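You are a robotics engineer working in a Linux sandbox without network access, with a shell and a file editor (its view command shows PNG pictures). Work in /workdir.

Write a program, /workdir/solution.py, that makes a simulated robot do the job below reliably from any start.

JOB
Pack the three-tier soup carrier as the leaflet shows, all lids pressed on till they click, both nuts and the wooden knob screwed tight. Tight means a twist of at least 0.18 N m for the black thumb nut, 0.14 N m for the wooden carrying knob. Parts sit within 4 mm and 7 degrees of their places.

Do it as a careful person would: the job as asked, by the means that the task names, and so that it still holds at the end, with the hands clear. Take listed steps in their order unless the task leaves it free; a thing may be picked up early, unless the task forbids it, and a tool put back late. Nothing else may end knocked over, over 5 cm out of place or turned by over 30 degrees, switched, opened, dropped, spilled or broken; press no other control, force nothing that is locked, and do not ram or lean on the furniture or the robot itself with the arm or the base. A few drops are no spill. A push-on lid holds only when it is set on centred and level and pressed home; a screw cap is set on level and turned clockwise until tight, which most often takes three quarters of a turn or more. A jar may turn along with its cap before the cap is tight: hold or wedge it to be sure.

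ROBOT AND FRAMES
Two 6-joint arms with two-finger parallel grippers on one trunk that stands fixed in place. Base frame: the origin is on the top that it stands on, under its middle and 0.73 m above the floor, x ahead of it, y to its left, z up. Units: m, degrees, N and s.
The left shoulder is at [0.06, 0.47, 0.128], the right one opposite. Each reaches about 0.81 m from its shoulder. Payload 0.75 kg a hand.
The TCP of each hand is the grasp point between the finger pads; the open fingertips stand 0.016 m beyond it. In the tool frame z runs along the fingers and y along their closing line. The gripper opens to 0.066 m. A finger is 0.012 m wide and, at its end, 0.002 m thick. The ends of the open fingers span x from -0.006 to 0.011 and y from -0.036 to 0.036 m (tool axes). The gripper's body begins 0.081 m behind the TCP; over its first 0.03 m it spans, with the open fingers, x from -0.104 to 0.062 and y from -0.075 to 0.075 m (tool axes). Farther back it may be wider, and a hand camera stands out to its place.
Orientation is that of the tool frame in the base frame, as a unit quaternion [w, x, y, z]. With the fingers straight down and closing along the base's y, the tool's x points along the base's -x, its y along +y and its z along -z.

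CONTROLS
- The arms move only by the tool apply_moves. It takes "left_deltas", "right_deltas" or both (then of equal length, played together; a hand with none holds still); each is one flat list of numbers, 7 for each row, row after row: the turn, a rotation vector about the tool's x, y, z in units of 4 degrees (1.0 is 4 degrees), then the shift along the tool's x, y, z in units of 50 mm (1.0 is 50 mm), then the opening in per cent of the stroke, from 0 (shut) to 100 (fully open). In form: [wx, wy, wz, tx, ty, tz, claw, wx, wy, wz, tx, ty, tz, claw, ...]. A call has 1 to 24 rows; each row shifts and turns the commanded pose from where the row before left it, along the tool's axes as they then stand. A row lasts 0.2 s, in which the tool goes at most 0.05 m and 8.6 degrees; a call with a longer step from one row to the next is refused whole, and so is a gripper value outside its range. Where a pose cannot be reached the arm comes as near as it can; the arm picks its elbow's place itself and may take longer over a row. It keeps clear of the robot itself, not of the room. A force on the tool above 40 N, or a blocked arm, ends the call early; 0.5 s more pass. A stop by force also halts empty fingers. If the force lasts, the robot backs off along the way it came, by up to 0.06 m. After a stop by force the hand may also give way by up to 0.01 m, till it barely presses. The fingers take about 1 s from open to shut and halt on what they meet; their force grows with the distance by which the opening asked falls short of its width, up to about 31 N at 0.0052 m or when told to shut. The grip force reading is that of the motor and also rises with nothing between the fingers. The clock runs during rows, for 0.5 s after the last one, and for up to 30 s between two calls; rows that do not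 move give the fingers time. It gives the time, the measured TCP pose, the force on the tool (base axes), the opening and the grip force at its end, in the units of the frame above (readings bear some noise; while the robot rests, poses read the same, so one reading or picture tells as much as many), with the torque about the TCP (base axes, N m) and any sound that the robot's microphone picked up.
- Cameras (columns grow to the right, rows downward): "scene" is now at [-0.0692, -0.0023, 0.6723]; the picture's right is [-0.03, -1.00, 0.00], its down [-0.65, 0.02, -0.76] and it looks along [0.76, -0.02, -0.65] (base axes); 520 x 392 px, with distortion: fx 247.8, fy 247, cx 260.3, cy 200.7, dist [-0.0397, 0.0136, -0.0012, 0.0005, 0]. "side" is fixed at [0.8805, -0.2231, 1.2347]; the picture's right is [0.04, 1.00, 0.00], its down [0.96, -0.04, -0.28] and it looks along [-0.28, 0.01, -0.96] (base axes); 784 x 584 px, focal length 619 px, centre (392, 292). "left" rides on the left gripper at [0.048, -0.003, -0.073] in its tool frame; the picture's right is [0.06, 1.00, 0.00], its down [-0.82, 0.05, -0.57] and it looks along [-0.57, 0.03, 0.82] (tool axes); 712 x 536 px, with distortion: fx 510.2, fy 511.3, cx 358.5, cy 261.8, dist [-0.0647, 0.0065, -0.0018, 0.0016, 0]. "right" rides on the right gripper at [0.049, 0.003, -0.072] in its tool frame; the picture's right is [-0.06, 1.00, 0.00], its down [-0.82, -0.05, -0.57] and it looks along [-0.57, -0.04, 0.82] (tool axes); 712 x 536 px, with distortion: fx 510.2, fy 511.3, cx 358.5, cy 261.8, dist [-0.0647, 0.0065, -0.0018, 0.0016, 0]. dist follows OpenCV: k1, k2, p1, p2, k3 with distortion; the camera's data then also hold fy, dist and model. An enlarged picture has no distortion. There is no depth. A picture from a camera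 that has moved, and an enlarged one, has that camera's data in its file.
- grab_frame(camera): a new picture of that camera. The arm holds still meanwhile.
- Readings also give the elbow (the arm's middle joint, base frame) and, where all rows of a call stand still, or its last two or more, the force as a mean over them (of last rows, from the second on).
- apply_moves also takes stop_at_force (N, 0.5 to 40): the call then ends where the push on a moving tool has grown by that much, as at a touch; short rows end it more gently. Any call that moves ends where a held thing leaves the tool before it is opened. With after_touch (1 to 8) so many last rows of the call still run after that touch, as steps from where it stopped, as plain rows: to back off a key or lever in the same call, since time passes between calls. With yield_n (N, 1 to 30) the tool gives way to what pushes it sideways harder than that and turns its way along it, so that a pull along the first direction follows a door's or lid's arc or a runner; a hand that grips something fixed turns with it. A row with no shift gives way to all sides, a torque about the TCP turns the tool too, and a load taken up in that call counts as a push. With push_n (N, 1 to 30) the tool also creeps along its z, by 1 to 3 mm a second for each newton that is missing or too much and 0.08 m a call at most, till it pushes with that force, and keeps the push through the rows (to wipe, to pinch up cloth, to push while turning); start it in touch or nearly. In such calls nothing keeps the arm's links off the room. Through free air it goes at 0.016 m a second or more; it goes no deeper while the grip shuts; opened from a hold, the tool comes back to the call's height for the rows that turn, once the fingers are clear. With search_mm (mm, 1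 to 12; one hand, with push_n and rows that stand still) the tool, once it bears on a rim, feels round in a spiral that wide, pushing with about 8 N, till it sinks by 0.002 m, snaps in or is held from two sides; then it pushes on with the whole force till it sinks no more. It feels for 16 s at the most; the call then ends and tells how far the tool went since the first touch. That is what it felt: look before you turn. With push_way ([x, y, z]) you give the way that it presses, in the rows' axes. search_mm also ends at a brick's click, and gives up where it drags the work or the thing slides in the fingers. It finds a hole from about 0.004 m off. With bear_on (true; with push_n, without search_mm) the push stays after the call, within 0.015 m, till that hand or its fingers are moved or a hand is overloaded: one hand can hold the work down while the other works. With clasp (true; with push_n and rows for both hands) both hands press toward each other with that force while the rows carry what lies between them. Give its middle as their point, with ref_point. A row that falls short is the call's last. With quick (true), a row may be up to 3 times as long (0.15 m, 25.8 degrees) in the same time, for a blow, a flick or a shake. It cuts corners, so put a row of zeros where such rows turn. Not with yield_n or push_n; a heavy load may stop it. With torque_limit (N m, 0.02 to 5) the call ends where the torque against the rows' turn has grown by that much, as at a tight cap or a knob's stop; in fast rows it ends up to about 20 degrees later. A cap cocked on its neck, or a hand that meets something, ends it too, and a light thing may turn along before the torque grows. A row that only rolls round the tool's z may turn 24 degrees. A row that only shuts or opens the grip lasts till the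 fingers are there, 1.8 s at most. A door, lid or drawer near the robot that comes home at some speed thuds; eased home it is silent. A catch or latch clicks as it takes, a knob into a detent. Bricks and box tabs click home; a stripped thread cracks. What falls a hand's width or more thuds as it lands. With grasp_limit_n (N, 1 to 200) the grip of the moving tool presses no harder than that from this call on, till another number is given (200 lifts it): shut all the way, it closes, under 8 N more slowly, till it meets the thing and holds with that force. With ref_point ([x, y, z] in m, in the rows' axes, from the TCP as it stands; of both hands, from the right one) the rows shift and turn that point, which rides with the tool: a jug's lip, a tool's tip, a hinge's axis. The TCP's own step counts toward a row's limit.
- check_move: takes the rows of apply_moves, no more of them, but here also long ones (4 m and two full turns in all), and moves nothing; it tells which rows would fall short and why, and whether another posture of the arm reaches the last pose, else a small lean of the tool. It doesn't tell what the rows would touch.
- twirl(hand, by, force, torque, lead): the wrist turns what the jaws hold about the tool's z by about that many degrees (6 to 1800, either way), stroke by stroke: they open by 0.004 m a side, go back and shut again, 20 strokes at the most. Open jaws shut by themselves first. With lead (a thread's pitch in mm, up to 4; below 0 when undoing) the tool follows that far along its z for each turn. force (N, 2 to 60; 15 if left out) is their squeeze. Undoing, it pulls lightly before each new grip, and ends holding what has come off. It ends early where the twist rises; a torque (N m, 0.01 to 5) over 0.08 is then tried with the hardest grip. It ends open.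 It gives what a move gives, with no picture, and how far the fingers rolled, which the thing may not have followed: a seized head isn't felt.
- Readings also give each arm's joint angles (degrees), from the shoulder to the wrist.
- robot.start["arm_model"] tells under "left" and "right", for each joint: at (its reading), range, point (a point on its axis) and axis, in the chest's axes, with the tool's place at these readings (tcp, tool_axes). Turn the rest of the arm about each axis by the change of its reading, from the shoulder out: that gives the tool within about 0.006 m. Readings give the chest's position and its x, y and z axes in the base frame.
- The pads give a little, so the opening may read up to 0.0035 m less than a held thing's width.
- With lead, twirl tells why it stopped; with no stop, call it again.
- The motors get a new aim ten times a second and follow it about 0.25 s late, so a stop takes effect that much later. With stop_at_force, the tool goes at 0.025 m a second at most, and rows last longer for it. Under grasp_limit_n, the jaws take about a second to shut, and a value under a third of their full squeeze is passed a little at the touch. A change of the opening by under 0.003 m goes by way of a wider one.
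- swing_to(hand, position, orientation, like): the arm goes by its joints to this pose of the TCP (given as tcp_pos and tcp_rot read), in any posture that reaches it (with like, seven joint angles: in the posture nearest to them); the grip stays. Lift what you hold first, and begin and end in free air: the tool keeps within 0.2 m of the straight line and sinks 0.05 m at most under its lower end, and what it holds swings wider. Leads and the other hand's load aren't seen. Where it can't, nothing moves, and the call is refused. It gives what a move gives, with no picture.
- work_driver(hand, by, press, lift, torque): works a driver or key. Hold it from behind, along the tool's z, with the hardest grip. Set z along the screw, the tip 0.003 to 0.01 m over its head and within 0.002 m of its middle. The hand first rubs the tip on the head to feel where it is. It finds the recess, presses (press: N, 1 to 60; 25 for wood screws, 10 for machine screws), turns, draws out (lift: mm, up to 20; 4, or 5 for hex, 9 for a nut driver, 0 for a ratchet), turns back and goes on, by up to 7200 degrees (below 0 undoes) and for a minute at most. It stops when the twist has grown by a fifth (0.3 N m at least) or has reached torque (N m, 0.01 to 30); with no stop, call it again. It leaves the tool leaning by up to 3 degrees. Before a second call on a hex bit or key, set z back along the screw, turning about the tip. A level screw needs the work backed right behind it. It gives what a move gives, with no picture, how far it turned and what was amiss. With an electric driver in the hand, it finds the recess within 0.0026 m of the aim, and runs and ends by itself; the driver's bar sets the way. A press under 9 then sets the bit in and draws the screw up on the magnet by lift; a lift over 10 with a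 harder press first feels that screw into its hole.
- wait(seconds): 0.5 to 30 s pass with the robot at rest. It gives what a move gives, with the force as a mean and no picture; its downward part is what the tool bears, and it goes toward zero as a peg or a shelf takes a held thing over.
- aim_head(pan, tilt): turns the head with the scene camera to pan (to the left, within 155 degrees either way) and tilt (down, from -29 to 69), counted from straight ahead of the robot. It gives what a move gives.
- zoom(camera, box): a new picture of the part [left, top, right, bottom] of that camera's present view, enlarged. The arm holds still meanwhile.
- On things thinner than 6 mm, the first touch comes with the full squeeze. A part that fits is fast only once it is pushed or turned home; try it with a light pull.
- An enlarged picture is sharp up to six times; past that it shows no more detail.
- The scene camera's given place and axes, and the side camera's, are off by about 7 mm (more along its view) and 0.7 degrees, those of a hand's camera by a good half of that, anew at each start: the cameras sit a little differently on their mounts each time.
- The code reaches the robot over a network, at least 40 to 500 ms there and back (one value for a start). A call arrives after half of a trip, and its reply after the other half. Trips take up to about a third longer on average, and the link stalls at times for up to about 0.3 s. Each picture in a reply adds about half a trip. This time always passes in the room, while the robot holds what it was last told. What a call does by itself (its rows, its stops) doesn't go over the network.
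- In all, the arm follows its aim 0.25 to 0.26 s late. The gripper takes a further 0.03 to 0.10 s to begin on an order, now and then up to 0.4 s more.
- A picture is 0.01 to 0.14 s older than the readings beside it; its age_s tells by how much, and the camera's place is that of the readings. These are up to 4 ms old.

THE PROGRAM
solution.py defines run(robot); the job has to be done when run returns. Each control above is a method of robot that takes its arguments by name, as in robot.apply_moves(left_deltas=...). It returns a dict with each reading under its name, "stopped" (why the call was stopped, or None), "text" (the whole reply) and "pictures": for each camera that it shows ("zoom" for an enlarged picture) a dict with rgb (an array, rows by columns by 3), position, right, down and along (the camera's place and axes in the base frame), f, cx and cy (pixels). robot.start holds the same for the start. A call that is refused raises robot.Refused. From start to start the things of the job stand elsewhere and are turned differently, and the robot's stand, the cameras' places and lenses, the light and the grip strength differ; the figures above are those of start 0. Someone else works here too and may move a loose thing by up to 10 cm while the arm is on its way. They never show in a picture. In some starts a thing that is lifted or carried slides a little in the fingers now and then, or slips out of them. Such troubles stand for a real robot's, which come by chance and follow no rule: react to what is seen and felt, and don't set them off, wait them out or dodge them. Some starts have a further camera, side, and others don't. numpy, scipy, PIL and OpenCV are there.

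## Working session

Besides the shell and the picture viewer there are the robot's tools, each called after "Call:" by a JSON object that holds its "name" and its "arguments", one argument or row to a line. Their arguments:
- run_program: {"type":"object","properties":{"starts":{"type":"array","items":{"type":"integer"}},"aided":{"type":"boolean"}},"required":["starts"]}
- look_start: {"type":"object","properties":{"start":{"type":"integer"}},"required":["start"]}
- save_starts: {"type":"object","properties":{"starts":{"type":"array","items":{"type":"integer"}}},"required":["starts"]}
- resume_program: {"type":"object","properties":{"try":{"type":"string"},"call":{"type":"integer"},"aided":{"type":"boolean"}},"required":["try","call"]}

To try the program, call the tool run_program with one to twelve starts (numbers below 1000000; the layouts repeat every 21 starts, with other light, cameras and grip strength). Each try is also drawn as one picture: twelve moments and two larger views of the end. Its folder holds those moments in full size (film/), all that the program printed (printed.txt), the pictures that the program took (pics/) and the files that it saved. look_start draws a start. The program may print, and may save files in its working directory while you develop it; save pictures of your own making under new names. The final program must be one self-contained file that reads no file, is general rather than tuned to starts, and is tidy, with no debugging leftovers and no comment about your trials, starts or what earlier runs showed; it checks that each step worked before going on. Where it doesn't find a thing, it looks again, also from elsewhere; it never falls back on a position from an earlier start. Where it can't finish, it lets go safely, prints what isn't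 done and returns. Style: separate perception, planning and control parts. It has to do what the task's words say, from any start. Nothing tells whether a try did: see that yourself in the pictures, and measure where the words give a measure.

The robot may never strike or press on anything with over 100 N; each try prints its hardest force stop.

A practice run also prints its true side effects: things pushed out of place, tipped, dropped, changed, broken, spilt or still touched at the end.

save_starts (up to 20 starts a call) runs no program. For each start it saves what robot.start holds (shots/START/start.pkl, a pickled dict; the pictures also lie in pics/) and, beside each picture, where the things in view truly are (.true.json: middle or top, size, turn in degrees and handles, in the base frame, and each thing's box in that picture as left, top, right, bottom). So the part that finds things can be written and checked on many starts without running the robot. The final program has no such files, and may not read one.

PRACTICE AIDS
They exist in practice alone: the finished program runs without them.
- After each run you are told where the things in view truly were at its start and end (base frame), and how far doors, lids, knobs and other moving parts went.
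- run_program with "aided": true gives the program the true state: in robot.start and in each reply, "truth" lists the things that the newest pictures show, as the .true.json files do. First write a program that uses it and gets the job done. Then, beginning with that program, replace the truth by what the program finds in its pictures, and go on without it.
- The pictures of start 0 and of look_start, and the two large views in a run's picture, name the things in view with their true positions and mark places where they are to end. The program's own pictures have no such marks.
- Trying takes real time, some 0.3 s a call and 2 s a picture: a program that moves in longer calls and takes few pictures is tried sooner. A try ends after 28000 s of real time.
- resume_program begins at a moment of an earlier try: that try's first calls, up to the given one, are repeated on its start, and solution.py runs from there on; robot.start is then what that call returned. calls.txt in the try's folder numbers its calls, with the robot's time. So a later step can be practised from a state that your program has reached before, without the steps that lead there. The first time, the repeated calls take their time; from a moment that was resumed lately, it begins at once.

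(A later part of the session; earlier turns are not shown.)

```bash
cd /workdir && cat src/e_belief.py src/f_world.py
```

```text
from d_vision import *

# =============================================================================
# Perception: what is known of the arms, the cameras and the things
# =============================================================================

USUAL_TORQUES = np.array([0, 6.0, 3.5, 0, 0.2, 0])
DRIFT_SPAN = 0.5


def sigmas(across, height, tilt, turn):
    """The uncertainty of a pose, from millimetres and degrees."""
    return np.array([across * MM, across * MM, height * MM, tilt * DEG, tilt * DEG, turn * DEG])


class Placed:
    """Something with an uncertain pose, fixed to a parent or else to the table."""

    parent = None
    first_sigmas = np.zeros(6)

    def __init__(self, relative=None, parent=None):
        self.relative, self.parent = relative, parent

    @property
    def pose(self):
        return self.parent.pose @ self.relative if self.parent else self.relative

    def slopes(self, size):
        """How the pose changes with the filter's unknowns."""
        if self.parent:
            axes = self.parent.pose[:3, :3]
            slopes = lever(axes @ self.relative[:3, 3]) @ self.parent.slopes(size)
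        else:
            axes, slopes = np.eye(3), np.zeros((6, size))
        slopes[:, self.slots] = np.kron(np.eye(2), axes)
        return slopes

    def correct(self, change):
        if self.relative is not None:
            self.relative = changed(self.relative, change)


class Thing(Placed):
    def __init__(self, kind):
        super().__init__()
        self.kind, self.name = kind, kind.name

    @property
    def found(self):
        return self.relative is not None

    @property
    def middle(self):
        return apply(self.pose, self.kind.shape.middle)

    def rides_on(self, other):
        return self is other or self.parent is other or isinstance(self.parent, Thing) and self.parent.rides_on(other)


class Camera(Placed):
    def __init__(self, name, relative, parent=None):
        super().__init__(relative, parent)
        self.name, self.read_mount, self.table_colour = name, relative, None
        self.first_sigmas = sigmas(5, 5, 0.4, 0.4) if parent else sigmas(9, 9, 0.7, 0.7)


class ArmModel:
    """Where a hand truly is, given the joint readings q.

    The unknowns are the joints' offsets, their give under load, the base's
    pose, and a remainder that drifts as the arm moves.
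    """

    drift_sigmas = sigmas(0.2, 0.2, 0.04, 0.04)
    first_sigmas = np.r_[np.array([1, 0.5, 0.5, 3, 3, 3]) * DEG, np.array([0, 0.05, 0.1, 0.3, 0.3, 0]) * DEG,
                         sigmas(7, 4, 0.4, 0.1), drift_sigmas]

    def __init__(self, chain, q):
        self.chain, self.q, self.opening, self.load = chain, q, FULL_OPENING, None
        self.errors = np.zeros(len(self.first_sigmas))
        self.correct(self.errors)

    def correct(self, change):
        self.errors = self.errors + change
        shoulder = make_pose(self.chain.shoulder)
        self.base = changed(shoulder, self.errors[12:18]) @ inverse(shoulder)
        self.pose = self.tool(self.q)

    def strain(self, q):
        return self.chain.weight_torques(q, self.load) - USUAL_TORQUES

    def offsets(self, q):
        return self.errors[:6] + self.errors[6:12] * self.strain(q)

    def tool(self, q):
        return changed(self.base @ self.chain.tool(q + self.offsets(q)), self.errors[18:])

    def joints(self, tool):
        """The readings at which the tool truly has that pose, or None if it cannot."""
        q = self.chain.joints(inverse(self.base) @ changed(tool, -self.errors[18:]))
        if q is not None:
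            q = q - self.offsets(q - self.errors[:6])
            if np.all((q > JOINT_LOW) & (q < JOINT_HIGH)):
                return q
        return None

    def slopes(self, size):
        jacobian = self.chain.jacobian(self.q + self.offsets(self.q))
        slopes = np.zeros((6, size))
        slopes[:, self.slots] = np.c_[jacobian, jacobian * self.strain(self.q),
                                      lever(self.pose[:3, 3] - self.chain.shoulder), np.eye(6)]
        return slopes

    def solids(self):
        """The hand's and the arm's shapes, each with its pose."""
        return [*hand_solids(self.pose, self.opening), (Shape(Balls(self.chain.bones(self.q), LINK_RADIUS)), self.base)]


class Filter:
    """An extended Kalman filter over the errors of all its members."""

    def __init__(self, members):
        self.members, self.size = members, 0
        for member in members:
            member.slots = slice(self.size, self.size + len(member.first_sigmas))
            self.size = member.slots.stop
        self.covariance = np.diag(np.concatenate([member.first_sigmas for member in members]) ** 2)

    def loosen(self, member, spread):
        self.covariance[member.slots, member.slots] += np.diag(spread ** 2)

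    def forget(self, member, spread):
        self.covariance[member.slots] = self.covariance[:, member.slots] = 0
        self.loosen(member, spread)

    def move(self, arm, q, opening):
        kept = np.exp(-norm(q - arm.q) / DRIFT_SPAN)
        drift = slice(arm.slots.stop - 6, arm.slots.stop)
        self.covariance[drift] *= kept
        self.covariance[:, drift] *= kept
        self.covariance[drift, drift] += np.diag(arm.drift_sigmas ** 2) * (1 - kept ** 2)
        arm.q, arm.opening = q, opening
        arm.correct(np.r_[np.zeros(18), (kept - 1) * arm.errors[18:]])

    def between(self, one, other):
        """How one pose changes against another with the unknowns."""
        slopes = one.slopes(self.size)
        return slopes - lever(one.pose[:3, 3] - other.pose[:3, 3]) @ other.slopes(self.size) if other else slopes

    def doubt(self, one, other):
        """The standard deviations of one pose against another."""
        slopes = self.between(one, other)
        return np.sqrt(np.diag(slopes @ self.covariance @ slopes.T))

    def attach(self, thing, parent):
        """Makes a thing ride with a new parent from where it is."""
        origin = parent.pose if parent else np.eye(4)
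        transition = np.eye(self.size)
        transition[thing.slots] = np.kron(np.eye(2), origin[:3, :3].T) @ self.between(thing, parent)
        self.covariance = transition @ self.covariance @ transition.T
        thing.relative, thing.parent = inverse(origin) @ thing.pose, parent

    def update(self, slopes, prior, change, information):
        """Takes in a change that was fitted under a prior, with the information that the fit had."""
        cross = self.covariance @ slopes.T
        correction = cross @ np.linalg.solve(prior, change)
        gained = cross @ np.linalg.solve(np.eye(len(change)) + information @ prior, information) @ cross.T
        self.covariance -= (gained + gained.T) / 2
        for member in self.members:
            member.correct(correction[member.slots])

    def measure(self, slopes, change, noise):
        """Takes in a measured change."""
        prior = slopes @ self.covariance @ slopes.T + np.diag(noise ** 2)
        self.update(slopes, prior, change, np.diag(1e4 / noise ** 2))
from e_belief import *

# =============================================================================
# Perception: finding and following the things
# =============================================================================

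TABLE_LOW, TABLE_HIGH = np.array([0.12, -0.6]), np.array([0.78, 0.6])
SEARCH_CELL = 0.11
ROUGHNESS = {BOARD: 1.5, LEAFLET: 3.0, SPOON: 0.4, HELD_SPOON: 1.5, HOLDER: 0.5, ROLL: 0.3, KNOB: 0.25}
TABLE_SPOTS = grid(TABLE_LOW, TABLE_HIGH, SEARCH_CELL)


def fit_noise(view, thing):
    """The covariance of the errors that every fit has, however many edges it uses."""
    way = thing.middle - view.eye
    blur = ROUGHNESS.get(thing.kind, 0.12) * MM + 0.2 * norm(way) / view.f
    lean = blur / thing.kind.shape.radius
    noise = np.diag(np.repeat([blur, lean], 3) ** 2)
    noise[:3, :3] += np.outer(way, way) * (1.5 * lean) ** 2
    to_origin = lever(thing.pose[:3, 3] - thing.middle)
    return to_origin @ noise @ to_origin.T


class World:
    """All things, arms and cameras, with one filter over their errors."""

    def __init__(self, arms, cameras):
        self.arms, self.cameras = arms, cameras
        self.things = [Thing(kind) for kind in (BOARD, LEAFLET, HELD_SPOON, *PART_KINDS) for _ in range(kind.count)]
        self.filter = Filter([*arms.values(), *cameras.values(), *self.things])

    def of(self, *kinds):
        return [thing for thing in self.things if thing.kind in kinds]

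    def known(self):
        return [thing for thing in self.things if thing.found]

    def solids(self, but=None):
        return [(thing.kind.shape, thing.pose) for thing in self.known() if thing is not but and thing.kind is not BOARD]

    def off_board(self, spot):
        """How far a spot lies outside the nearer board (below 0: inside), and the way out."""
        gaps = [(1.0, UP)]
        for board in (board for board in self.of(BOARD) if board.found):
            local = apply(inverse(board.pose), [*spot[:2], 0])[:2]
            over = np.abs(local) - BOARD_HALF
            way = unit(np.maximum(over, 0)) if over.max() > 0 else np.eye(2)[over.argmax()]
            gaps.append((over @ way, board.pose[:3, :2] @ (way * np.sign(local))))
        return min(gaps, key=lambda gap: gap[0])

    def rests(self, kind, spot, axes):
        """The poses in which a thing with these axes may have come to rest near a spot."""
        gap, out = self.off_board(spot)
        foot = max(kind.foot, 0.012)
        if kind in (BOARD, LEAFLET):
            ways = [(0, np.zeros(3))]
        else:
            ways = [(height, np.zeros(3)) for height, fits in ((BOARD_TOP, gap < 0.008), (0, gap > foot - 0.012)) if fits]
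            if -0.008 < gap < foot + 0.012:
                ways += [(BOARD_TOP / span, np.cross(UP, out) * np.arcsin(BOARD_TOP / (span * foot)))
                         for span in (1.1, 1.4, 1.9)]
        if kind is YOKE:
            ways += [(BOARD_TOP + 0.008, axes[:, 1] * lean * DEG) for lean in (0, 5, -5)]
        return [make_pose([*spot[:2], height - (kind.surface @ axes[2]).min()], rotation(lean) @ axes)
                for height, lean in ways]

    def stands_flat(self, kind, pose):
        level = BOARD_TOP * (pose[2, 3] > BOARD_TOP / 2)
        return kind is not SPOON and abs(pose[2, 3] - level) < 2.5 * MM and tilt_of(pose) < 2.5 * MM / kind.radius

    def place(self, thing, pose, view):
        """Starts afresh with a thing that a view shows at a pose."""
        if self.stands_flat(thing.kind, pose):
            level = BOARD_TOP * (pose[2, 3] > BOARD_TOP / 2)
            pose = make_pose(view.at_height(view.project(pose[:3, 3]), level), rot_z(yaw_of(pose)))
            spread = sigmas(60, 0.2, 0.15, 5)
        else:
            spread = sigmas(60, 3, 0.15 / thing.kind.shape.radius, 8)
        thing.relative, thing.parent = pose, None
        self.filter.forget(thing, spread)
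        across = np.linalg.svd([thing.middle - view.eye])[2][1:] @ lever(thing.middle - thing.pose[:3, 3])[:3]
        self.filter.measure(across @ self.filter.between(thing, view.camera), np.zeros(2), np.full(2, 2 * MM))

    def enter(self, view):
        """Takes over the postures of a view, and gives it the camera's pose and the robot's shapes."""
        for side, (q, opening) in view.postures.items():
            self.filter.move(self.arms[side], q, opening)
        view.pose = view.camera.pose
        view.robot = [(shape, pose) for arm in self.arms.values() for shape, pose in arm.solids()
                      if arm is not view.camera.parent or shape in FINGERS.values()]

    def observe(self, view, things):
        """Learns from how the things look in a view, from the plainest on; returns the fit of each."""
        def plainness(thing):
            share = view.visible(apply(thing.pose, thing.kind.surface[::5]), []).mean()
            return share ** 2 * thing.kind.shape.radius ** 0.3 / ROUGHNESS.get(thing.kind, 0.12)

        self.enter(view)
        fits = {}
        for thing in sorted(things, key=plainness, reverse=True):
            self.enter(view)
            slopes = self.filter.between(thing, view.camera)
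            prior = slopes @ self.filter.covariance @ slopes.T + fit_noise(view, thing)
            fits[thing] = fit = Fit([view], thing.kind, thing.pose, prior, self.solids(but=thing))
            if fit.good:
                self.filter.update(slopes, prior, fit.change, fit.information)
        self.enter(view)
        return fits

    def find_bearings(self, view):
        """Learns roughly where a hand's camera points."""
        self.enter(view)
        _, pose = align(view, [(thing.kind.shape, thing.pose) for thing in self.known()])
        board = self.of(BOARD)[0]
        spot = view.at_height(view.centre, 0)
        moved = difference(view.pose @ inverse(pose) @ make_pose(spot), make_pose(spot))
        seen = np.kron(np.eye(2), view.pose[:3, :3].T)[[0, 1, 5]]
        slopes = seen @ lever(spot - board.pose[:3, 3]) @ self.filter.between(board, view.camera)
        self.filter.measure(slopes, seen @ moved, np.array([5 * MM, 5 * MM, 1.2 * DEG]))

    def glimpses(self, view, kind, spots, stances):
        """Yields a score, a middle and axes wherever the view hints at a thing near one of the spots."""
        for spot, axes in itertools.product(spots, stances):
            pose = make_pose([*spot, BOARD_TOP / 2 - (kind.surface @ axes[2]).min()], axes)
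            middle = apply(pose, kind.shape.middle)
            if view.shows(middle, -SEARCH_CELL / 2 * view.f / norm(middle - view.eye)):
                patch = view.whole(view.depth(middle) / view.f / max(kind.shape.radius / 30, 1.2 * MM))
                reach = int(0.6 * SEARCH_CELL * patch.f / patch.depth(middle))
                scores = patch.sweep_colours(kind, pose, None, reach)
                if scores.max() > 0.4:
                    scores = scores * patch.sweep_edges(*patch.outline(kind.shape, pose, None, 4)[1:3], reach)
                    tops = (scores == cv2.dilate(scores, np.ones((15, 15)))) & (scores > max(0.6 * scores.max(), 0.05))
                    for row, column in np.argwhere(tops)[:6]:
                        pixel = patch.project(middle) + [column - reach, row - reach]
                        yield scores[row, column], patch.at_height(pixel, middle[2]), axes

    def examine(self, views, kind, middle, stances):
        """Fits a thing that the first view shows at about middle; returns its match, from 0 to 1, and its pose."""
        things, first = self.solids(), views[0]
        points = apply(make_pose(middle - kind.shape.middle), kind.surface[::4])
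        worth = {view: view.visible(points, in_the_way(view, things, middle, kind.shape.radius)).mean() for view in views[1:]}
        views = [first, *sorted((view for view in worth if worth[view] > 0.4), key=worth.get)[-4:]]
        lean = 0.12 / kind.shape.radius if len(views) > 1 else 0.7
        prior = np.diag(sigmas(3, 2.5 if kind in PART_KINDS and len(views) > 1 else 0.3, lean if kind in PART_KINDS else 0.01, 8) ** 2)
        matches = [(0.0, None)]
        for axes in stances:
            for pose in self.rests(kind, middle, axes):
                there = apply(pose, kind.shape.middle)
                pose = shifted(pose, first.at_height(first.project(middle), there[2]) - there)
                if kind.foot and kind.period:
                    pose = best_turn(first, kind, pose)
                fit = Fit(views, kind, pose, prior, things, 0.7 * MM)
                if fit.seen > 0.3:
                    likely = 1 if self.stands_flat(kind, pose) else 0.96
                    matches.append((likely * fit.quality * np.sqrt(fit.colour()) * min(fit.seen, 1) ** 0.25, fit.pose))
        return max(matches, key=lambda match: match[0])

    def has_room(self, kind, middle):
        points = middle + np.vstack([[0, 0, 0], ring(kind.shape.high[:2].min() / MM / 2, 0, 8)])
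        return all(thing.kind.bulk.distance(apply(inverse(thing.pose), points), 0.01) > 0 for thing in self.known()
                   if thing.kind not in (BOARD, HOLDER) or kind is BOARD)

    def search(self, kind, views, spots, stances, jointly):
        """Seeks the missing things of a kind near the spots; returns those that it found.

        Hints are examined in all views jointly, or else in the one that gave them.
        """
        missing = [thing for thing in self.of(kind) if not thing.found]
        for view in views:
            self.enter(view)
        hints = sorted(((*hint, view) for view in views for hint in self.glimpses(view, kind, spots, stances)),
                       key=lambda hint: -hint[0])
        tried, matches, found = [], [], []
        for _, middle, axes, view in hints:
            repeats = sum(norm(middle - other) < 0.015 for other in tried)
            if len(tried) < 5 + 3 * len(missing) and repeats < 2 and self.has_room(kind, middle):
                tried.append(middle)
                others = [other for other in views if jointly and other is not view]
                matches.append((*self.examine([view, *others], kind, middle, [axes]), view))
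        self.matches = matches = sorted(matches, key=lambda match: -match[0])
        for score, pose, view in matches:
            if score > kind.match and len(found) < len(missing) and self.has_room(kind, apply(pose, kind.shape.middle)):
                found.append(missing[len(found)])
                found[-1].score = score
                self.enter(view)
                self.place(found[-1], pose, view)
        for view in views if jointly else ():
            self.observe(view, found)
        return found

    def sketch(self, overview, tiles):
        """Finds what the head's camera shows."""
        self.search(BOARD, [overview], TABLE_SPOTS, [rot_z(turn * DEG) for turn in (-4, 0, 4)], False)
        self.search(LEAFLET, [overview], TABLE_SPOTS, [rot_z(turn * DEG) for turn in range(-18, 19, 3)], False)
        for tile in tiles:
            self.observe(tile, self.known())
        for kind in (HELD_SPOON if kind is SPOON else kind for kind in PART_KINDS):
            self.search(kind, tiles, TABLE_SPOTS, kind.stances(), False)

    def calibrate(self, views):
        """Learns the arms' errors from how their cameras see the things that plainly stand flat."""
        marks = [thing for thing in self.known() if self.stands_flat(thing.kind, thing.pose)]

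        def wealth(view):
            self.enter(view)
            return view.visible(np.array([thing.middle for thing in marks]), []).sum()

        for view in sorted(views, key=lambda view: (view.camera.parent is None, wealth(view)), reverse=True):
            self.enter(view)
            if self.filter.doubt(view.camera, None)[3:].max() > 2 * DEG:
                self.find_bearings(view)
            self.observe(view, marks)
        self.refine(views, marks)

    def review(self, views):
        """Fits each part to all views at once, and gives up those that they do not bear out."""
        for view in views:
            self.enter(view)
        for thing in (thing for thing in self.known() if thing.kind not in (BOARD, LEAFLET)):
            pose, middle, thing.relative = thing.pose, thing.middle, None
            first = max((view for view in views if not view.camera.parent),
                        key=lambda view: view.shows(apply(pose, thing.kind.surface)).mean())
            others = [view for view in views if view.camera.parent]
            thing.score, fitted = self.examine([first, *others], thing.kind, middle, [rot_z(yaw_of(pose))])
            if thing.score > thing.kind.match:
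                self.place(thing, fitted, first)
        self.refine(views, self.known())

    def refine(self, views, things):
        """Goes through the views once more, from the present estimate."""
        self.filter.covariance *= 5
        for thing in things:
            flat = self.stands_flat(thing.kind, thing.pose)
            self.filter.forget(thing, sigmas(2, 0.2, 0.15, 2) if flat else sigmas(2, 2, 0.1 / thing.kind.shape.radius, 2))
        for view in views:
            self.observe(view, things)

    def complete(self, views):
        """Seeks all missing things in the views."""
        for kind in PART_KINDS:
            if kind is SPOON and self.of(HELD_SPOON):
                self.find_spoon(views)
                continue
            for toppled in (False, True):
                if not all(thing.found for thing in self.of(kind)) and not (toppled and kind.radius > 0.03):
                    self.search(kind, views, TABLE_SPOTS, kind.stances(toppled), True)

    def find_spoon(self, views):
        """Seeks the spoon and its holder as one thing, and then follows each on its own."""
        holder, spoon = self.of(HELD_SPOON, SPOON)
        if holder.found or self.search(HELD_SPOON, views, TABLE_SPOTS, HELD_SPOON.stances(), True):
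            holder.kind, spoon.parent, spoon.relative, spoon.score = HOLDER, holder, np.eye(4), 1
            self.filter.forget(spoon, sigmas(1, 0.3, 2, 4))
            self.filter.attach(spoon, None)
            for view in views:
                self.observe(view, [spoon])
```

```bash
cd /workdir && cat src/g_paths.py dev/off.py dev/off3.py dev/exp_survey.py dev/feas.py
```

```text
from f_world import *

# =============================================================================
# Planning: clearance and paths
# =============================================================================

FAR = 0.03
TRAVEL_MARGIN = 0.018
SIDE_LIMIT = 0.62
FINGER_CORNERS = np.vstack([solid.corners for solid in FINGERS[1].solids])
PALM_CORNERS = np.vstack([solid.corners for solid in PALM.solids])
HAND_SKINS = {shape: shape.surface(8 * MM, 15 * MM) for shape in (*FINGERS.values(), PALM)}
LINK_SKIN = unit(grid([-1] * 3, [1] * 3, 0.5)) * LINK_RADIUS
ARM_BASE_SKIN = Lathe([(0, -128), (105, -128), (105, -108), (70, -108), (70, -40), (50, 25), (0, 25)]).surface(0.015, 0.015)


class Unable(Exception):
    """A step cannot be done as it was meant to be."""


class Room:
    """What one arm has to keep clear of, as things stand now.

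    load is None, or the kind of a held thing with its pose in the tool frame.
    """

    def __init__(self, world, arm, but=(), with_other_arm=True):
        self.arm = arm
        points = [apply(thing.pose, thing.kind.skin) for thing in world.known()
                  if thing not in but and thing.kind is not BOARD and not thing.rides_on(arm)]
        points += [other.chain.shoulder + ARM_BASE_SKIN for other in world.arms.values()]
        for other in (other for other in world.arms.values() if with_other_arm and other is not arm):
            points += [apply(pose, HAND_SKINS[shape]) for shape, pose in hand_solids(other.pose, other.opening)]
            points += [bone + LINK_SKIN for bone in other.chain.bones(other.q)]
        self.points = np.vstack(points)
        self.tree = cKDTree(self.points)
        self.boards = [inverse(board.pose) for board in world.of(BOARD) if board.found]

    def above_ground(self, points):
        """The least distance of the points from the table, the boards and the room's sides."""
        least = min(points[:, 2].min(), SIDE_LIMIT + FAR - np.abs(points[:, 1]).max())
        if least < FAR + BOARD_TOP:
            least = min([least, *(BOARD.shape.solids[0].distance(apply(board, points)).min() for board in self.boards)])
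        return least

    def around_hand(self, tool, opening):
        """The clearance of the fingers and that of the palm."""
        near = self.points[self.tree.query_ball_point(apply(tool, [-0.02, 0, -0.08]), 0.135, return_sorted=False)]
        fingers, palm = hand_clearances(apply(inverse(tool), near), opening)
        corners = FINGER_CORNERS + [0, opening / 2, 0]
        return (min(fingers, self.above_ground(apply(tool, np.vstack([corners, corners * [1, -1, 1]])))),
                min(palm, self.above_ground(apply(tool, PALM_CORNERS))))

    def around(self, kind, pose):
        """The clearance of a thing, leaving out what it might stand on."""
        return min(self.tree.query(apply(pose, kind.surface[::2]), distance_upper_bound=FAR)[0].min(), FAR)

    def around_links(self, q):
        return self.tree.query(self.arm.chain.bones(q)[4:], distance_upper_bound=FAR + LINK_RADIUS)[0].min() - LINK_RADIUS

    def clearance(self, q, opening, load):
        tool = self.arm.tool(q)
        least = min(*self.around_hand(tool, opening), self.around_links(q))
        if load:
            kind, pose = load[0], tool @ load[1]
            least = min(least, self.around(kind, pose), self.above_ground(apply(pose, kind.surface[::4])))
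        return least


def hand_clearances(points, opening):
    """How far points in the tool frame are from the fingers, and from the palm."""
    folded = np.c_[points[:, 0], np.abs(points[:, 1]) - opening / 2, points[:, 2]]
    return FINGERS[1].distance(folded, FAR), PALM.distance(points, FAR)


def wrist_of(tool):
    return tool[:3, 3] - WRIST_TO_TCP * tool[:3, 2]


def follow(arm, tools):
    """The joint path through a row of tool poses, or None if the arm cannot follow them."""
    path = []
    for tool in tools:
        q = arm.joints(tool)
        if q is None or path and np.abs(q - path[-1]).max() > 30 * DEG:
            return None
        path.append(q)


def line(arm, start, end):
    """The joint path that takes the tool straight from one pose to another."""
    change = difference(end, start)
    count = int(norm(change[:3]) / 0.01 + norm(change[3:]) / (5 * DEG)) + 2
    return follow(arm, (changed(start, change * share) for share in np.linspace(0, 1, count)))


def leg(arm, start, end, level):
    """The joint path between two postures; with level, a held thing is not tipped on the way."""
    first, last = arm.tool(start), arm.tool(end)
    shares = np.linspace(0, 1, int(norm(last[:3, 3] - first[:3, 3]) / 0.02 + np.abs(end - start).max() / (10 * DEG)) + 2)
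    path = start + np.outer(shares, end - start)
    if level is None:
        return path
    tools = []
    for q, share in zip(path, shares):
        tool = arm.tool(q)
        up = unit((1 - share) * first[:3, :3] @ level + share * last[:3, :3] @ level)
        axes = shortest_turn(tool[:3, :3] @ level, up) @ tool[:3, :3]
        wrist = np.r_[wrist_of(tool)[:2], (1 - share) * wrist_of(first)[2] + share * wrist_of(last)[2]]
        tools.append(make_pose(wrist + WRIST_TO_TCP * axes[:, 2], axes))
    return follow(arm, tools)


def detours(arm, q):
    """Postures with the tool raised and drawn in from where q has it."""
    tool = arm.tool(q)
    inward = unit((arm.chain.shoulder - tool[:3, 3]) * [1, 1, 0])
    postures = (arm.joints(shifted(tool, inward * back + UP * rise))
                for back in (0, 0.05, 0.14) for rise in (0, 0.03, 0.065, 0.12, 0.2, 0.28)
                if back + rise > 0 and tool[2, 3] + rise < 0.42)
    return [posture for posture in postures if posture is not None]


def route(room, start, end, opening, load=None):
    """A short clear way between two postures, as a list of joint paths."""
    arm = room.arm
    nodes = np.array([start, end, *detours(arm, start), *detours(arm, end)])
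    places = np.array([arm.tool(q)[:3, 3] for q in nodes])
    lengths = norm(places[:, None] - places) + 0.05 * norm(nodes[:, None] - nodes) + 0.04
    lengths *= 1 + 3 * bool(load) * (places[:, None, 2] + places[:, 2])
    tight = np.array([room.clearance(q, opening, load) for q in nodes[:2]]) - 2 * MM

    def clear(q):
        away = norm(arm.tool(q)[:3, 3] - places[:2]) + 0.05 * norm(q - nodes[:2])
        return room.clearance(q, opening, load) > min(TRAVEL_MARGIN, *(tight + 0.12 * away))

    for node in (node for node, q in enumerate(nodes) if not clear(q)):
        lengths[node] = lengths[:, node] = 0
    legs = {}
    while True:
        before = dijkstra(lengths, indices=0, return_predecessors=True)[1]
        if before[1] < 0:
            raise Unable("there is no clear way")
        steps = [(before[1], 1)]
        while steps[0][0] != 0:
            steps.insert(0, (before[steps[0][0]], steps[0][0]))
        for step in (step for step in steps if step not in legs):
            path = leg(arm, *nodes[list(step)], load[1][:3, 2] if load else None)
            if path is None or not all(clear(q) for q in (*path[2:-1:3], *path[1:-1:3], *path[3:-1:3])):
                lengths[step] = 0
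                break
            legs[step] = path
        else:
            return [legs[step] for step in steps]
import os;os.environ['OMP_NUM_THREADS']=os.environ['OPENBLAS_NUM_THREADS']='1'
import sys,time;sys.path.insert(0,'/workdir/dev');sys.path.insert(0,'/workdir/src')
from f_world import *
import k0,pickle
from stair import fq
from tr import truth
cv2.setNumThreads(1)
def load(s):
    st,log=pickle.load(open(f'/workdir/runs/009_start{s}/log.pkl','rb'))
    arms={h:ArmModel(Chain(k0.SH[h]),fq(st,h)) for h in SIDES}
    cams={h:Camera(h,inverse(arms[h].pose)@read_camera_pose(st['pictures'][h]),arms[h]) for h in SIDES}
    cams['scene']=Camera('scene',read_camera_pose(log[3]['r']['pictures']['scene']))
    V=[]
    for l in log:
        r=l['r']
        if 'clock' in r: po={h:(fq(r,h),r[h+'_opening']) for h in SIDES}
        if l['tag'][:3] in('pic','zoo'): V.append(View(list(r['pictures'].values())[0],cams[l['tag'].split()[1]],po))
    W=World(arms,cams);g=grid([.3,-.5],[.7,.5],.01);g=np.c_[g,0*g[:,0]]
    for c in cams.values(): c.table_colour=table_colour([v for v in V if v.camera is c],g)
    return W,V[:6],V[6:]
def draw(W,v,fits=None,sc=1):
    im=cv2.resize(v.rgb[...,::-1],None,fx=sc,fy=sc,interpolation=cv2.INTER_CUBIC);p=v.whole(1)
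    for t in W.known():
        if not v.shows(apply(t.pose,t.kind.surface)).any(): continue
        _,px,_,_=p.outline(t.kind.shape,t.pose,W.solids(t),4/sc);f=fits and fits.get(t)
        c=(0,255,0) if not f or f.good else (0,0,255)
        for x,y in np.rint((px+.5)*sc-.5).astype(int): im[y,x]=c
        if len(px) and f: cv2.putText(im,f'{f.quality:.2f}/{f.surprise:.0f}',(px.mean(0)*sc).astype(int),0,.4,(255,0,0))
    v.scaled={}
    return im
def sheet(ims,cols,name='a'):
    h=max(i.shape[0] for i in ims);w=max(i.shape[1] for i in ims);M=np.zeros(((len(ims)+cols-1)//cols*h,cols*w,3),'u1')
    for k,i in enumerate(ims): M[k//cols*h:,k%cols*w:][:i.shape[0],:i.shape[1]]=i
    cv2.imwrite(f'/workdir/v/{name}.png',M)
def detect(W,H,verbose=False):
    for v in H: W.enter(v)
    spots=grid(TABLE_LOW,TABLE_HIGH,SEARCH_CELL)
    for k in (BOARD,LEAFLET,*PART_KINDS):
        t=time.time();yaws={YOKE:range(0,180,6),SPOON:(30,90,150),LEAFLET:range(-12,13,3)}.get(k,[0])
        f=W.search(k,H[:1] if k in(BOARD,LEAFLET) else H[1:],spots,[rot_z(a*DEG) for a in yaws],.25 if k in(BOARD,LEAFLET) else .42)
        rest=[m[0] for m in W.matches if W.has_room(k,m[1])]
        if verbose: print(k.name,' '.join(f'{x.score:.2f}' for x in f),'MISSING'*(len(f)<k.count),f'({max(rest+[0]):.2f})',end='; ')
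if __name__=='__main__':
    for s in map(int,sys.argv[1:]):
        t=time.time();W,H,V=load(s);print('\n',s,end=' ');detect(W,H,True);print(round(time.time()-t))
        sheet([draw(W,v) for v in H],3,f'det{s}')
from crop import *
def survey(s):
    W,H,V=load(s);T=[time.time()];A=H[1:]+V
    W.sketch(H[0],H[1:]);m0=[t.name for t in W.things if not t.found];T+=[time.time()]
    for f in(W.calibrate,W.review,W.complete): f(A);T+=[time.time()]
    print(s,'times',np.diff(T),m0,'missing',[t.name for t in W.things if not t.found],[f'{t.name} {t.score:.2f}' for t in W.known() if t.score<.52 and t.kind not in(BOARD,LEAFLET)])
    for v in A: W.enter(v)
    return W,H,V
NAMES={'carrier frame':FRAME,'blue tin':BLUE_TIN,'green tin':GREEN_TIN,'red soup tin':RED_TIN,'carrier yoke':YOKE,'carrier spoon':SPOON,'chutney lid':POT_LID,'chutney pot':POT,'mini roll':ROLL,'oil phial':PHIAL}
def compare(W,T):
    P=[]
    for t in T:
        c=[u for u in W.of(NAMES[t['name']]) if u.found]
        if c: u=min(c,key=lambda u:norm(u.middle-t['centre']));P.append((u,t))
    a=np.array([u.middle for u,t in P]);b=np.array([t['centre'] for u,t in P]);ok=norm(a-b)<.025
    R=Rotation.align_vectors(b[ok]-b[ok].mean(0),a[ok]-a[ok].mean(0))[0];e=R.apply(a-a[ok].mean(0))+b[ok].mean(0)-b
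    print('  scale%',round(100*np.sum(e[ok]*(b[ok]-b[ok].mean(0)))/np.sum((b[ok]-b[ok].mean(0))**2),2),(a-b)[ok].mean(0)*1e3,'rms',np.sqrt((e[ok]**2).mean(0))*1e3,[f"{u.name} {d*1e3} {tilt_of(u.pose)/DEG:.0f}/{t['tilt']}" for (u,t),d in zip(P,e) if norm(d)>.002 or abs(tilt_of(u.pose)/DEG-t['tilt'])>3])
if __name__=='__main__':
    for s in map(int,sys.argv[1:]):
        W,H,V=survey(s);compare(W,truth(s))
        for v in H+V: v.scaled={}
        pickle.dump([t.relative for t in W.things]+[[v.pose for v in H+V]]+[{h:W.cameras[h].relative for h in SIDES}],open(f'/tmp/sv{s}.pkl','wb'))
import sys,time; sys.path.insert(0,'/workdir/dev');sys.path.insert(0,'/workdir/src')
from b_kinematics import *
import k0
from k0 import Bot,pose
LOOKS=[((.28,-.28),0,70,.37),((.42,-.46),-20,65,.36),((.62,-.42),0,55,.39),((.50,-.40),-85,50,.42),((.62,-.18),0,50,.42),((.60,0),-10,38,.50),((.40,-.05),10,55,.41),((.42,-.15),70,50,.42)]
def look(h,t,az,el,d):
    s=1 if h=='right' else -1
    t=np.array([t[0],t[1]*s,0]);a=np.arctan2(t[1]-k0.SH[h][1],t[0]-.06)+s*az*DEG
    R=rz_ry(a,(55-el)*DEG);c=t-d*np.array([np.cos(a)*np.cos(el*DEG),np.sin(a)*np.cos(el*DEG),-np.sin(el*DEG)])
    return make_pose(c-R@[.048,0,-.073],R)
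def rz_ry(a,t): return rot_z(a)@rot_y(np.pi-t)
def run(robot):
    b=Bot(robot)
    b.note('head',robot.aim_head(pan=0,tilt=48))
    rest={h:pose(h,[.25,.40*s,.27],15) for h,s in(('left',1),('right',-1))}
    for h in rest: b.swing(h,rest[h])
    p=b.pic('scene')['pictures']['scene']
    for c,w in(((.57,.33),.25),((.57,0),.23),((.57,-.33),.25),((.31,.3),.26),((.31,-.3),.26)):
        c=np.array([*c,.02]);u=k0.proj(p,c)[0];r=p['f']*w/((c-p['position'])@p['along'])
        b.zoom('scene',[u[0]-r,u[1]-.754*r,u[0]+r,u[1]+.754*r])
    for l in LOOKS:
        b.go({h:look(h,*l) for h in rest});b.note('wait',robot.wait(seconds=.5))
        for h in rest: b.pic(h)
    if robot.start['head pan, tilt'][0] in(-1.5,-1.7,-1.3):
        M={'left':pose('left',[.66,.40,.20],35,0),'right':pose('right',[.55,-.35,.12],3,30)}
        b.go({h:shifted(M[h],[0,0,.05]) for h in M});b.go(M);q={h:k0.ik(M[h],h) for h in M}
        amp=np.array([.6,1.5,1.2,.8,.8,.8])*DEG
        for s in np.r_[np.linspace(0,1,6),np.linspace(1,-1,31),np.linspace(-1,1,31),-1,1,-1,0]:
            b.go({h:k0.fk(q[h]+amp*s,h) for h in M});b.log[-1]['tag']='stair'
            if abs(s)==1:
                for i in range(2): b.note('rest',robot.wait(seconds=2))
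    b.save()
if __name__=='__main__':
    for l in LOOKS: M=look('right',*l);print(M[:3,3].round(3),(k0.ik(M,'right')/DEG).round())
from off import *
from g_paths import *
def grip_pose(point,yaw,pitch,pad=(2,0,8)):
    axes=rot_z(yaw)@rot_y(np.pi-pitch);return make_pose((np.array(point)-axes@pad)*MM,axes)
arms={h:ArmModel(Chain(k0.SH[h]),np.array([0,0,1.5,0,1,0])) for h in SIDES};W=World(arms,{})
F=make_pose([.5,0,0])
def put(k,i,p): W.of(k)[i].relative=F@make_pose(np.array(p)*MM)
def show(name,p,h,w):
    R=Room(W,arms['right'],with_other_arm=False);print(name,'rows pitch, cols yaw -60..60; finger/palm mm')
    for pitch in(-40,-30,-20,-10,-.01,0,10,20,30,40):
        print('%4d'%pitch,' '.join('%3.0f/%-3.0f'%tuple(np.array(R.around_hand(F@grip_pose(np.add(p[:3],[0,0,h]),(p[3]+y+180*(pitch<0))*DEG,pitch*DEG),w*MM))/MM) for y in range(-90,91,15)))
put(FRAME,0,[0,0,0]);put(BLUE_TIN,0,[0,0,8])
for i,(x,y) in enumerate([(-24,24),(24,-24),(-24,-24)]): put(ROLL,i,[x,y,14])
show('roll+7',[24,24,21,45],13,44)
put(GREEN_TIN,0,[0,0,54]);put(POT,0,[-28,0,60]);show('pot',[28,0,60,0],22,47)
put(POT_LID,0,[-28,0,77]);show('lid',[28,0,77,0],11,54)
put(POT_LID,1,[28,0,77]);t=time.time();show('phial',[0,39,60,90],35,24);print((time.time()-t)/130,[len(k.skin) for k in (*PART_KINDS,LEAFLET)],[len(k.surface) for k in PART_KINDS])
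```

```bash
cd /workdir && cat dev/k0.py dev/arm0.py dev/stair.py dev/exp_servo.py dev/crop.py dev/tr.py; ls runs v | head -80
```

```text
import numpy as np, pickle
from scipy.spatial.transform import Rotation as Rot
D=np.pi/180
def rot(v): return Rot.from_rotvec(v).as_matrix()
def logr(R): return Rot.from_matrix(R).as_rotvec()
def rx(a): c,s=np.cos(a),np.sin(a); return np.array([[1,0,0],[0,c,-s],[0,s,c]])
def ry(a): c,s=np.cos(a),np.sin(a); return np.array([[c,0,s],[0,1,0],[-s,0,c]])
def rz(a): c,s=np.cos(a),np.sin(a); return np.array([[c,-s,0],[s,c,0],[0,0,1]])
def T(R,p):
    M=np.eye(4);M[:3,:3]=R;M[:3,3]=p;return M
def quat(q): return Rot.from_quat([q[1],q[2],q[3],q[0]]).as_matrix()
L1=np.hypot(0.05955,0.3);A0=np.arctan2(0.05955,0.3);L2=0.3;L3=0.19974
TOOL=np.array([[0,0,1],[0,1,0],[-1,0,0]],float)
SH={'left':np.array([.06,.47,.1279]),'right':np.array([.06,-.47,.1279])}
def qof(r,h):
    a=np.array(r[h+'_joint angles'])[[0,1,3,4,5,6]]*D
    return a*([-1,1,1,-1,1,-1] if h=='left' else 1)
def fk(q,h,full=False):
    R1=rz(q[0]);R2=R1@ry(q[1]);E=SH[h]+R2@[0.05955,0,0.3]
    R3=R2@ry(q[2]-np.pi/2);W=E+R3[:,0]*L2
    R4=R3@rx(q[3]);R5=R4@ry(q[4]);R6=R5@rx(q[5])
    M=T(R6@TOOL,W+R6[:,0]*L3)
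    if full: return M,np.array([SH[h],SH[h],E,W,W,W]),np.array([[0,0,1],R1[:,1],R1[:,1],R3[:,0],R4[:,1],R5[:,0]])
    return M
def jac(q,h):
    M,P,A=fk(q,h,True)
    return np.vstack([np.cross(A,M[:3,3]-P).T,A.T])
def ik(M,h):
    R6=M[:3,:3]@TOOL.T;w=M[:3,3]-R6[:,0]*L3-SH[h]
    a=np.arctan2(w[1],w[0]);r=np.hypot(w[0],w[1]);d=np.hypot(r,w[2])
    if d>L1+L2: return None
    b=np.arccos((L1**2+d*d-L2**2)/(2*L1*d));c=np.arccos((d*d-L1**2-L2**2)/(2*L1*L2))
    q2=np.arctan2(r,w[2])-b-A0;q3=c+A0
    N=(rz(a)@ry(q2+q3-np.pi/2)).T@R6
    g=1 if N[2,0]<0 else -1
    return np.array([a,q2,q3,np.arctan2(g*N[1,0],-g*N[2,0]),g*np.arccos(np.clip(N[0,0],-1,1)),np.arctan2(g*N[0,1],g*N[0,2])])
def pose(h,p,tilt=0,roll=0,az=0):
    a=np.arctan2(p[1]-SH[h][1],p[0]-SH[h][0])+az*D
    return T(rz(a)@ry((90-tilt)*D)@rx(roll*D)@TOOL,p)
class Bot:
    def __init__(s,robot):
        s.r=robot;s.last=robot.start;s.log=[]
        s.cmd={h:T(quat(s.last[h+'_tcp_rot']),s.last[h+'_tcp_pos']) for h in SH};s.claw={h:100 for h in SH}
    def note(s,tag,r):
        s.log.append(dict(tag=tag,cmd={h:s.cmd[h].copy() for h in SH},r=r))
        if 'clock' in r: s.last=r
        if r['stopped']: print(tag,'STOP',r['stopped'])
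        return r
    def swing(s,h,M):
        q=Rot.from_matrix(M[:3,:3]).as_quat()
        s.cmd[h]=M.copy()
        return s.note('swing '+h,s.r.swing_to(hand=h,position=list(map(float,M[:3,3])),orientation=[float(q[i]) for i in(3,0,1,2)]))
    def rows(s,h,M,n=1):
        q0=ik(s.cmd[h],h);q1=ik(M,h)
        while True:
            P=[s.cmd[h]]+[fk(q0+(q1-q0)*(i+1)/n,h) for i in range(n)]
            rows=[]
            for A,B in zip(P,P[1:]):
                X=np.linalg.inv(A)@B;rows.append(np.r_[logr(X[:3,:3])/(4*D),X[:3,3]/.05,s.claw[h]])
            rows=np.array(rows)
            if np.linalg.norm(rows[:,:3],axis=1).max()<2.1 and np.linalg.norm(rows[:,3:6],axis=1).max()<.98: return rows
            n+=1
    def go(s,tg,n=1,**kw):
        n=max(len(s.rows(h,M,n)) for h,M in tg.items())
        R={h:s.rows(h,M,n) for h,M in tg.items()}
        for i in range(0,n,24):
            r=s.r.apply_moves(**{h+'_deltas':R[h][i:i+24].ravel().tolist() for h in R},**kw)
        s.cmd.update(tg)
        return s.note('go',r)
    def pic(s,c): return s.note('pic '+c,s.r.grab_frame(camera=c))
    def zoom(s,c,box): return s.note('zoom '+c,s.r.zoom(camera=c,box=[int(b) for b in box]))
    def save(s): pickle.dump((s.r.start,s.log),open('log.pkl','wb'))
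import cv2
def proj(p,X):
    R=np.array([p['right'],p['down'],p['along']]);x=(np.atleast_2d(X)-p['position'])@R.T
    K=np.array([[p['f'],0,p['cx']],[0,p.get('fy',p['f']),p['cy']],[0,0,1]])
    return cv2.projectPoints(x,np.zeros(3),np.zeros(3),K,np.array(p.get('dist',np.zeros(5)),float))[0][:,0]
import sys;sys.path.insert(0,'/workdir/src');sys.path.insert(0,'/workdir/dev')
from b_kinematics import *
import k0,pickle
CAL=dict(left=[0.581,0.352,0.602,-1.799,-3.651,3.002,0,-0.018,-0.129,-0.163,0.085,0.274,-13.58,2.854,2.958,-0.032,0.041,0.064],right=[0.9,-0.154,0.227,-3.172,-0.44,3.542,0.0,0.003,-0.035,-0.041,-0.2,0.452,-1.817,2.747,0.827,-0.539,0.133,0.098])
class A:
    def __init__(s,b,h):
        s.b=b;s.h=h;s.c=Chain(k0.SH[h]);s.x=np.array(CAL[h]);s.qc=k0.ik(b.cmd[h],h);s.way=np.zeros(6);s.claw=100
        s.B=make_pose(k0.SH[h]+s.x[12:15]*MM,rotation(s.x[15:18]*DEG))@make_pose(-k0.SH[h])
    @property
    def q(s):
        r=s.b.last;q=k0.qof(r,s.h);M=make_pose(r[s.h+'_tcp_pos'],k0.quat(r[s.h+'_tcp_rot']));w=np.array([10]*3+[.7]*3)
        J=s.c.jacobian(q)*w[:,None];return q+np.linalg.solve(J.T@J+np.eye(6),J.T@(difference(M,s.c.tool(q))*w))
    def off(s,q): return (s.x[:6]+s.x[6:12]*s.c.weight_torques(q))*DEG
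    def tool(s): q=s.q;return s.B@s.c.tool(q+s.off(q))
    def ik(s,M): q=s.c.joints(inverse(s.B)@M);return q-s.off(q)
    def lag(s,q,way):
        t=s.c.weight_torques(q)
        return (way*(np.array([.1,.15,.1,.22,.2,.2])+np.array([0,.085,.085,0,0,0])*abs(t))-np.array([0,.125,.12,.7,.9,0])*t)*DEG
    def rows(s,Q,relax=0):
        prev=s.q;C=[]
        for q in Q:
            s.way=np.where(abs(q-prev)>.02*DEG,np.sign(q-prev),0);prev=q;C.append(q+s.lag(q,s.way))
        if relax: C+=[C[-1]]*(relax-1)+[q+s.lag(q,0*s.way)]
        R=[]
        for c in C:
            X=inverse(s.c.tool(s.qc))@s.c.tool(c);s.qc=c;R+=[*(rotation_vector(X[:3,:3])/4/DEG),*(X[:3,3]/.05),s.claw]
        s.b.cmd[s.h]=s.c.tool(s.qc)
        return [float(v) for v in R]
    def count(s,M): d=difference(M,s.tool());return int(max(norm(d[:3])/.028,abs(s.ik(M)-s.q).max()/5/DEG,norm(d[3:])/6/DEG))+1
    def path(s,M,n,line=False):
        if line: M0=s.tool();d=difference(M,M0);return [s.ik(changed(M0,d*(i+1)/n)) for i in range(n)]
        q=s.q;return [q+(s.ik(M)-q)*(i+1)/n for i in range(n)]
def go(tg,n=1,relax=0,line=False,tag='go',**kw):
    n=max([n]+[a.count(M) for a,M in tg.items()]);P={a:a.path(M,n,line) for a,M in tg.items()}
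    for i in range(0,n,20):
        b=list(tg)[0].b;q0={a.h:a.q for a in tg}
        r=b.note(tag,b.r.apply_moves(**{a.h+'_deltas':a.rows(P[a][i:i+20],relax if i+20>=n else 0) for a in tg},**kw))
        b.log[-1].update(q0=q0,qd={a.h:P[a][i:i+20][-1] for a in tg},qc={a.h:a.qc for a in tg},q={a.h:a.q for a in tg},err={a.h:difference(a.tool(),M) for a,M in tg.items()})
    return r
import sys;sys.path.insert(0,'/workdir/dev');sys.path.insert(0,'/workdir/src')
from b_kinematics import *
import k0,pickle
np.set_printoptions(precision=2,suppress=True,linewidth=220)
def fq(r,h):
    c=Chain(k0.SH[h]);q=k0.qof(r,h);M=make_pose(r[h+'_tcp_pos'],k0.quat(r[h+'_tcp_rot']));w=np.array([10]*3+[.7]*3+[10]*3)
    T,P,A=c.links(q);Je=np.zeros((3,6));Je[:,:2]=np.cross(A[:2],P[2]-P[0]).T
    J=np.vstack([c.jacobian(q),Je])*w[:,None];return q+np.linalg.solve(J.T@J+np.eye(6),J.T@(np.r_[difference(M,T),r[h+'_elbow']-P[2]]*w))
if __name__=='__main__':
  W,H=300,200;im=np.full((H*6,W*6,3),255,'u1');row=0
  for s,h in((0,'left'),(0,'right'),(2,'right')):
    st,log=pickle.load(open(f'/workdir/runs/009_start{s}/log.pkl','rb'))
    L=[l for l in log if l['tag'] in('stair','rest')]
    q=np.array([fq(l['r'],h) for l in L]);qc=np.array([k0.ik(l['cmd'][h],h) for l in L]);tau=np.array([k0.jac(a,h).T@np.r_[l['r'][h+'_ft_force'],l['r'][h+'_ft_torque']] for a,l in zip(q,L)])
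    print(s,h,qc[0]/DEG,Chain(k0.SH[h]).weight_torques(q[0]))
    for j in range(6):
        x=(qc[:,j]-qc[0,j])/DEG;a=abs(x).max()
        for k,y in enumerate([(qc[:,j]-q[:,j])/DEG,tau[:,j]]):
            lo,hi=y.min(),y.max();P=np.c_[j*W+W/2+x/a*W*.45,(row+k)*H+H*.95-(y-lo)/(hi-lo)*H*.8].astype(int)
            cv2.polylines(im,[P],False,(200,100,0) if k==0 else (0,150,0))
            for p,l in zip(P,L): cv2.circle(im,p,2,(0,0,255) if l['tag']=='rest' else (0,0,0),-1)
            cv2.putText(im,f'{s}{h[0]} j{j+1} +-{a:.1f} {"lag" if k==0 else "tau"} {lo:.2f}..{hi:.2f}',(j*W+5,(row+k)*H+15),0,.5,0)
    row+=2
  cv2.imwrite('/workdir/v/a.png',im)
import sys,time; sys.path.insert(0,'/workdir/dev');sys.path.insert(0,'/workdir/src')
from stair import *
from k0 import pose
def run(robot):
    r=robot.start;C={h:Chain(k0.SH[h]) for h in SIDES};qc={h:fq(r,h) for h in SIDES};log=[];rng=np.random.default_rng(int(r['left_tcp_pos'][1]*1e4))
    def lag(h,q,way):
        t=C[h].weight_torques(q)
        return (way*(np.array([.1,.15,.1,.22,.2,.2])+np.array([0,.085,.085,0,0,0])*abs(t))-np.array([0,.125,.12,.7,.9,0])*t)*DEG
    def send(tag,P,**k):
        nonlocal r
        A={};q0={h:fq(r,h) for h in SIDES}
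        for h in P:
            A[h+'_deltas']=R=[]
            for c in P[h]:
                X=inverse(C[h].tool(qc[h]))@C[h].tool(c);qc[h]=c;R+=[*map(float,rotation_vector(X[:3,:3])/4/DEG),*map(float,X[:3,3]/.05),100]
        r=robot.apply_moves(**A) if P else robot.wait(seconds=.5)
        if r['stopped']: print(tag,r['stopped'])
        log.append(dict(tag=tag,P=P,q0=q0,q={h:fq(r,h) for h in SIDES},r=r,**k))
    Q={'left':C['left'].joints(pose('left',[.66,.40,.22],35,0)),'right':C['right'].joints(pose('right',[.55,-.35,.12],3,30))}
    s=np.linspace(0,1,21)[1:];s=s*s*(3-2*s)
    for U in({h:C[h].joints(pose(h,[.45,y,.27],10)) for h,y in(('left',.38),('right',-.38))},Q):
        send('go',{h:[qc[h]+(U[h]+lag(h,U[h],0)-qc[h])*x for x in s] for h in Q})
    for h in Q:
        M=C[h].tool(qc[h]);x=Rotation.from_matrix(M[:3,:3]).as_quat();t=r['clock'];q0=fq(r,h)
        r=robot.swing_to(hand=h,position=M[:3,3].tolist(),orientation=x[[3,0,1,2]].tolist());print(r['clock']-t,(fq(r,h)-q0)/DEG,r['stopped'])

    A=dict(qc)
    for i in range(12): send('AB',{h:[A[h]+(i%2-.5)*np.array([1,2.5,2,1,1,1])*DEG]*3 for h in Q})
    for name,d in(('x1',[.0005,0,0,0,0,0]),('z1',[0,0,.0005,0,0,0]),('z4',[0,0,.002,0,0,0]),('z12',[0,0,.006,0,0,0]),('rz',[0,0,0,0,0,.002]),('0',[0]*6)):
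        for i in range(10): send(name,{h:[C[h].joints(changed(C[h].tool(A[h]),np.array(d)*(-1)**i))] for h in Q})
    for i in range(10): send('0x4',{h:[A[h]]*4 for h in Q})
    for i in range(10): send('j2',{h:[A[h]+(i%2-.5)*np.array([0,2.5,0,0,0,0])*DEG] for h in Q})
    for i in range(30): send('y',{h:[C[h].joints(shifted(C[h].tool(A[h]),[0,i*.0003,0]))] for h in Q})
    pickle.dump(log,open('log.pkl','wb'))
from off2 import *
def calibrated(s):
    W,H,V=cached(s)
    for v in H[1:]: W.observe(v,W.known())
    V=V[8:]+V[:8]
    for i,v in enumerate(V):
        if i<2: W.find_bearings(v)
        W.observe(v,order(W,v))
    for v in H+V: W.enter(v)
    return W,H,V
def crops(W,V,t,n=4,size=340,rad=None,over=True):
    out=[];rad=rad or t.kind.shape.radius*1.15
    vs=sorted(V,key=lambda v:-v.visible(apply(t.pose,t.kind.surface),W.solids(t)).mean()**3/norm(v.eye-t.middle)*v.f)[:n]
    for v in vs:
        c=v.project(t.middle);sc=size/2/(rad*v.f/v.depth(t.middle));M=np.array([[sc,0,size/2-sc*c[0]],[0,sc,size/2-sc*c[1]]])
        im=cv2.warpAffine(v.rgb[...,::-1],M,(size,size),flags=cv2.INTER_CUBIC);im=(255*(im/255)**.7).astype('u1')
        for u in (W.known() if over else []):
            if norm(u.middle-t.middle)>rad+u.kind.shape.radius: continue
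            _,px,_,_=v.whole(1).outline(u.kind.shape,u.pose,W.solids(u),5/sc)
            for x,y in np.rint(px*sc+M[:,2]).astype(int):
                if 0<=x<size and 0<=y<size: im[y,x]=(0,255,0) if u is t else (255,100,0)
        out.append(im);v.scaled={}
    return out
if __name__=='__main__':
    ims=[]
    for s in(7,8,13):
        W,H,V=calibrated(s);ims+=crops(W,V+H,W.of(SPOON)[0],3,300)
        ims+=crops(W,V+H,W.of(NUT)[1] if s==7 else W.of(YOKE)[0],2,300)
    sheet(ims,5)
import json,glob
def truth(s):
    U={}
    for f in glob.glob(f'/workdir/shots/{s%21}/pics/*.true.json'):
        for t in json.load(open(f))['things']: U[t['name'],tuple(t['centre'])]=t
    return list(U.values())
runs:
002_start0
003_start0
004_start0
004_start7
005_start0
006_start0
007_start0
007_start7
009_start0
009_start1
009_start10
009_start11
009_start13
009_start2
009_start3
009_start7
009_start8
009_start9
010_start0
010_start3
010_start8
011_start3
011_start8
012_start8

v:
a.png
b.png
cal0.png
cal7.png
det0.png
det1.png
det10.png
det11.png
det13.png
det2.png
det3.png
det7.png
det8.png
det9.png
side0.png
side1.png
side2.png
```

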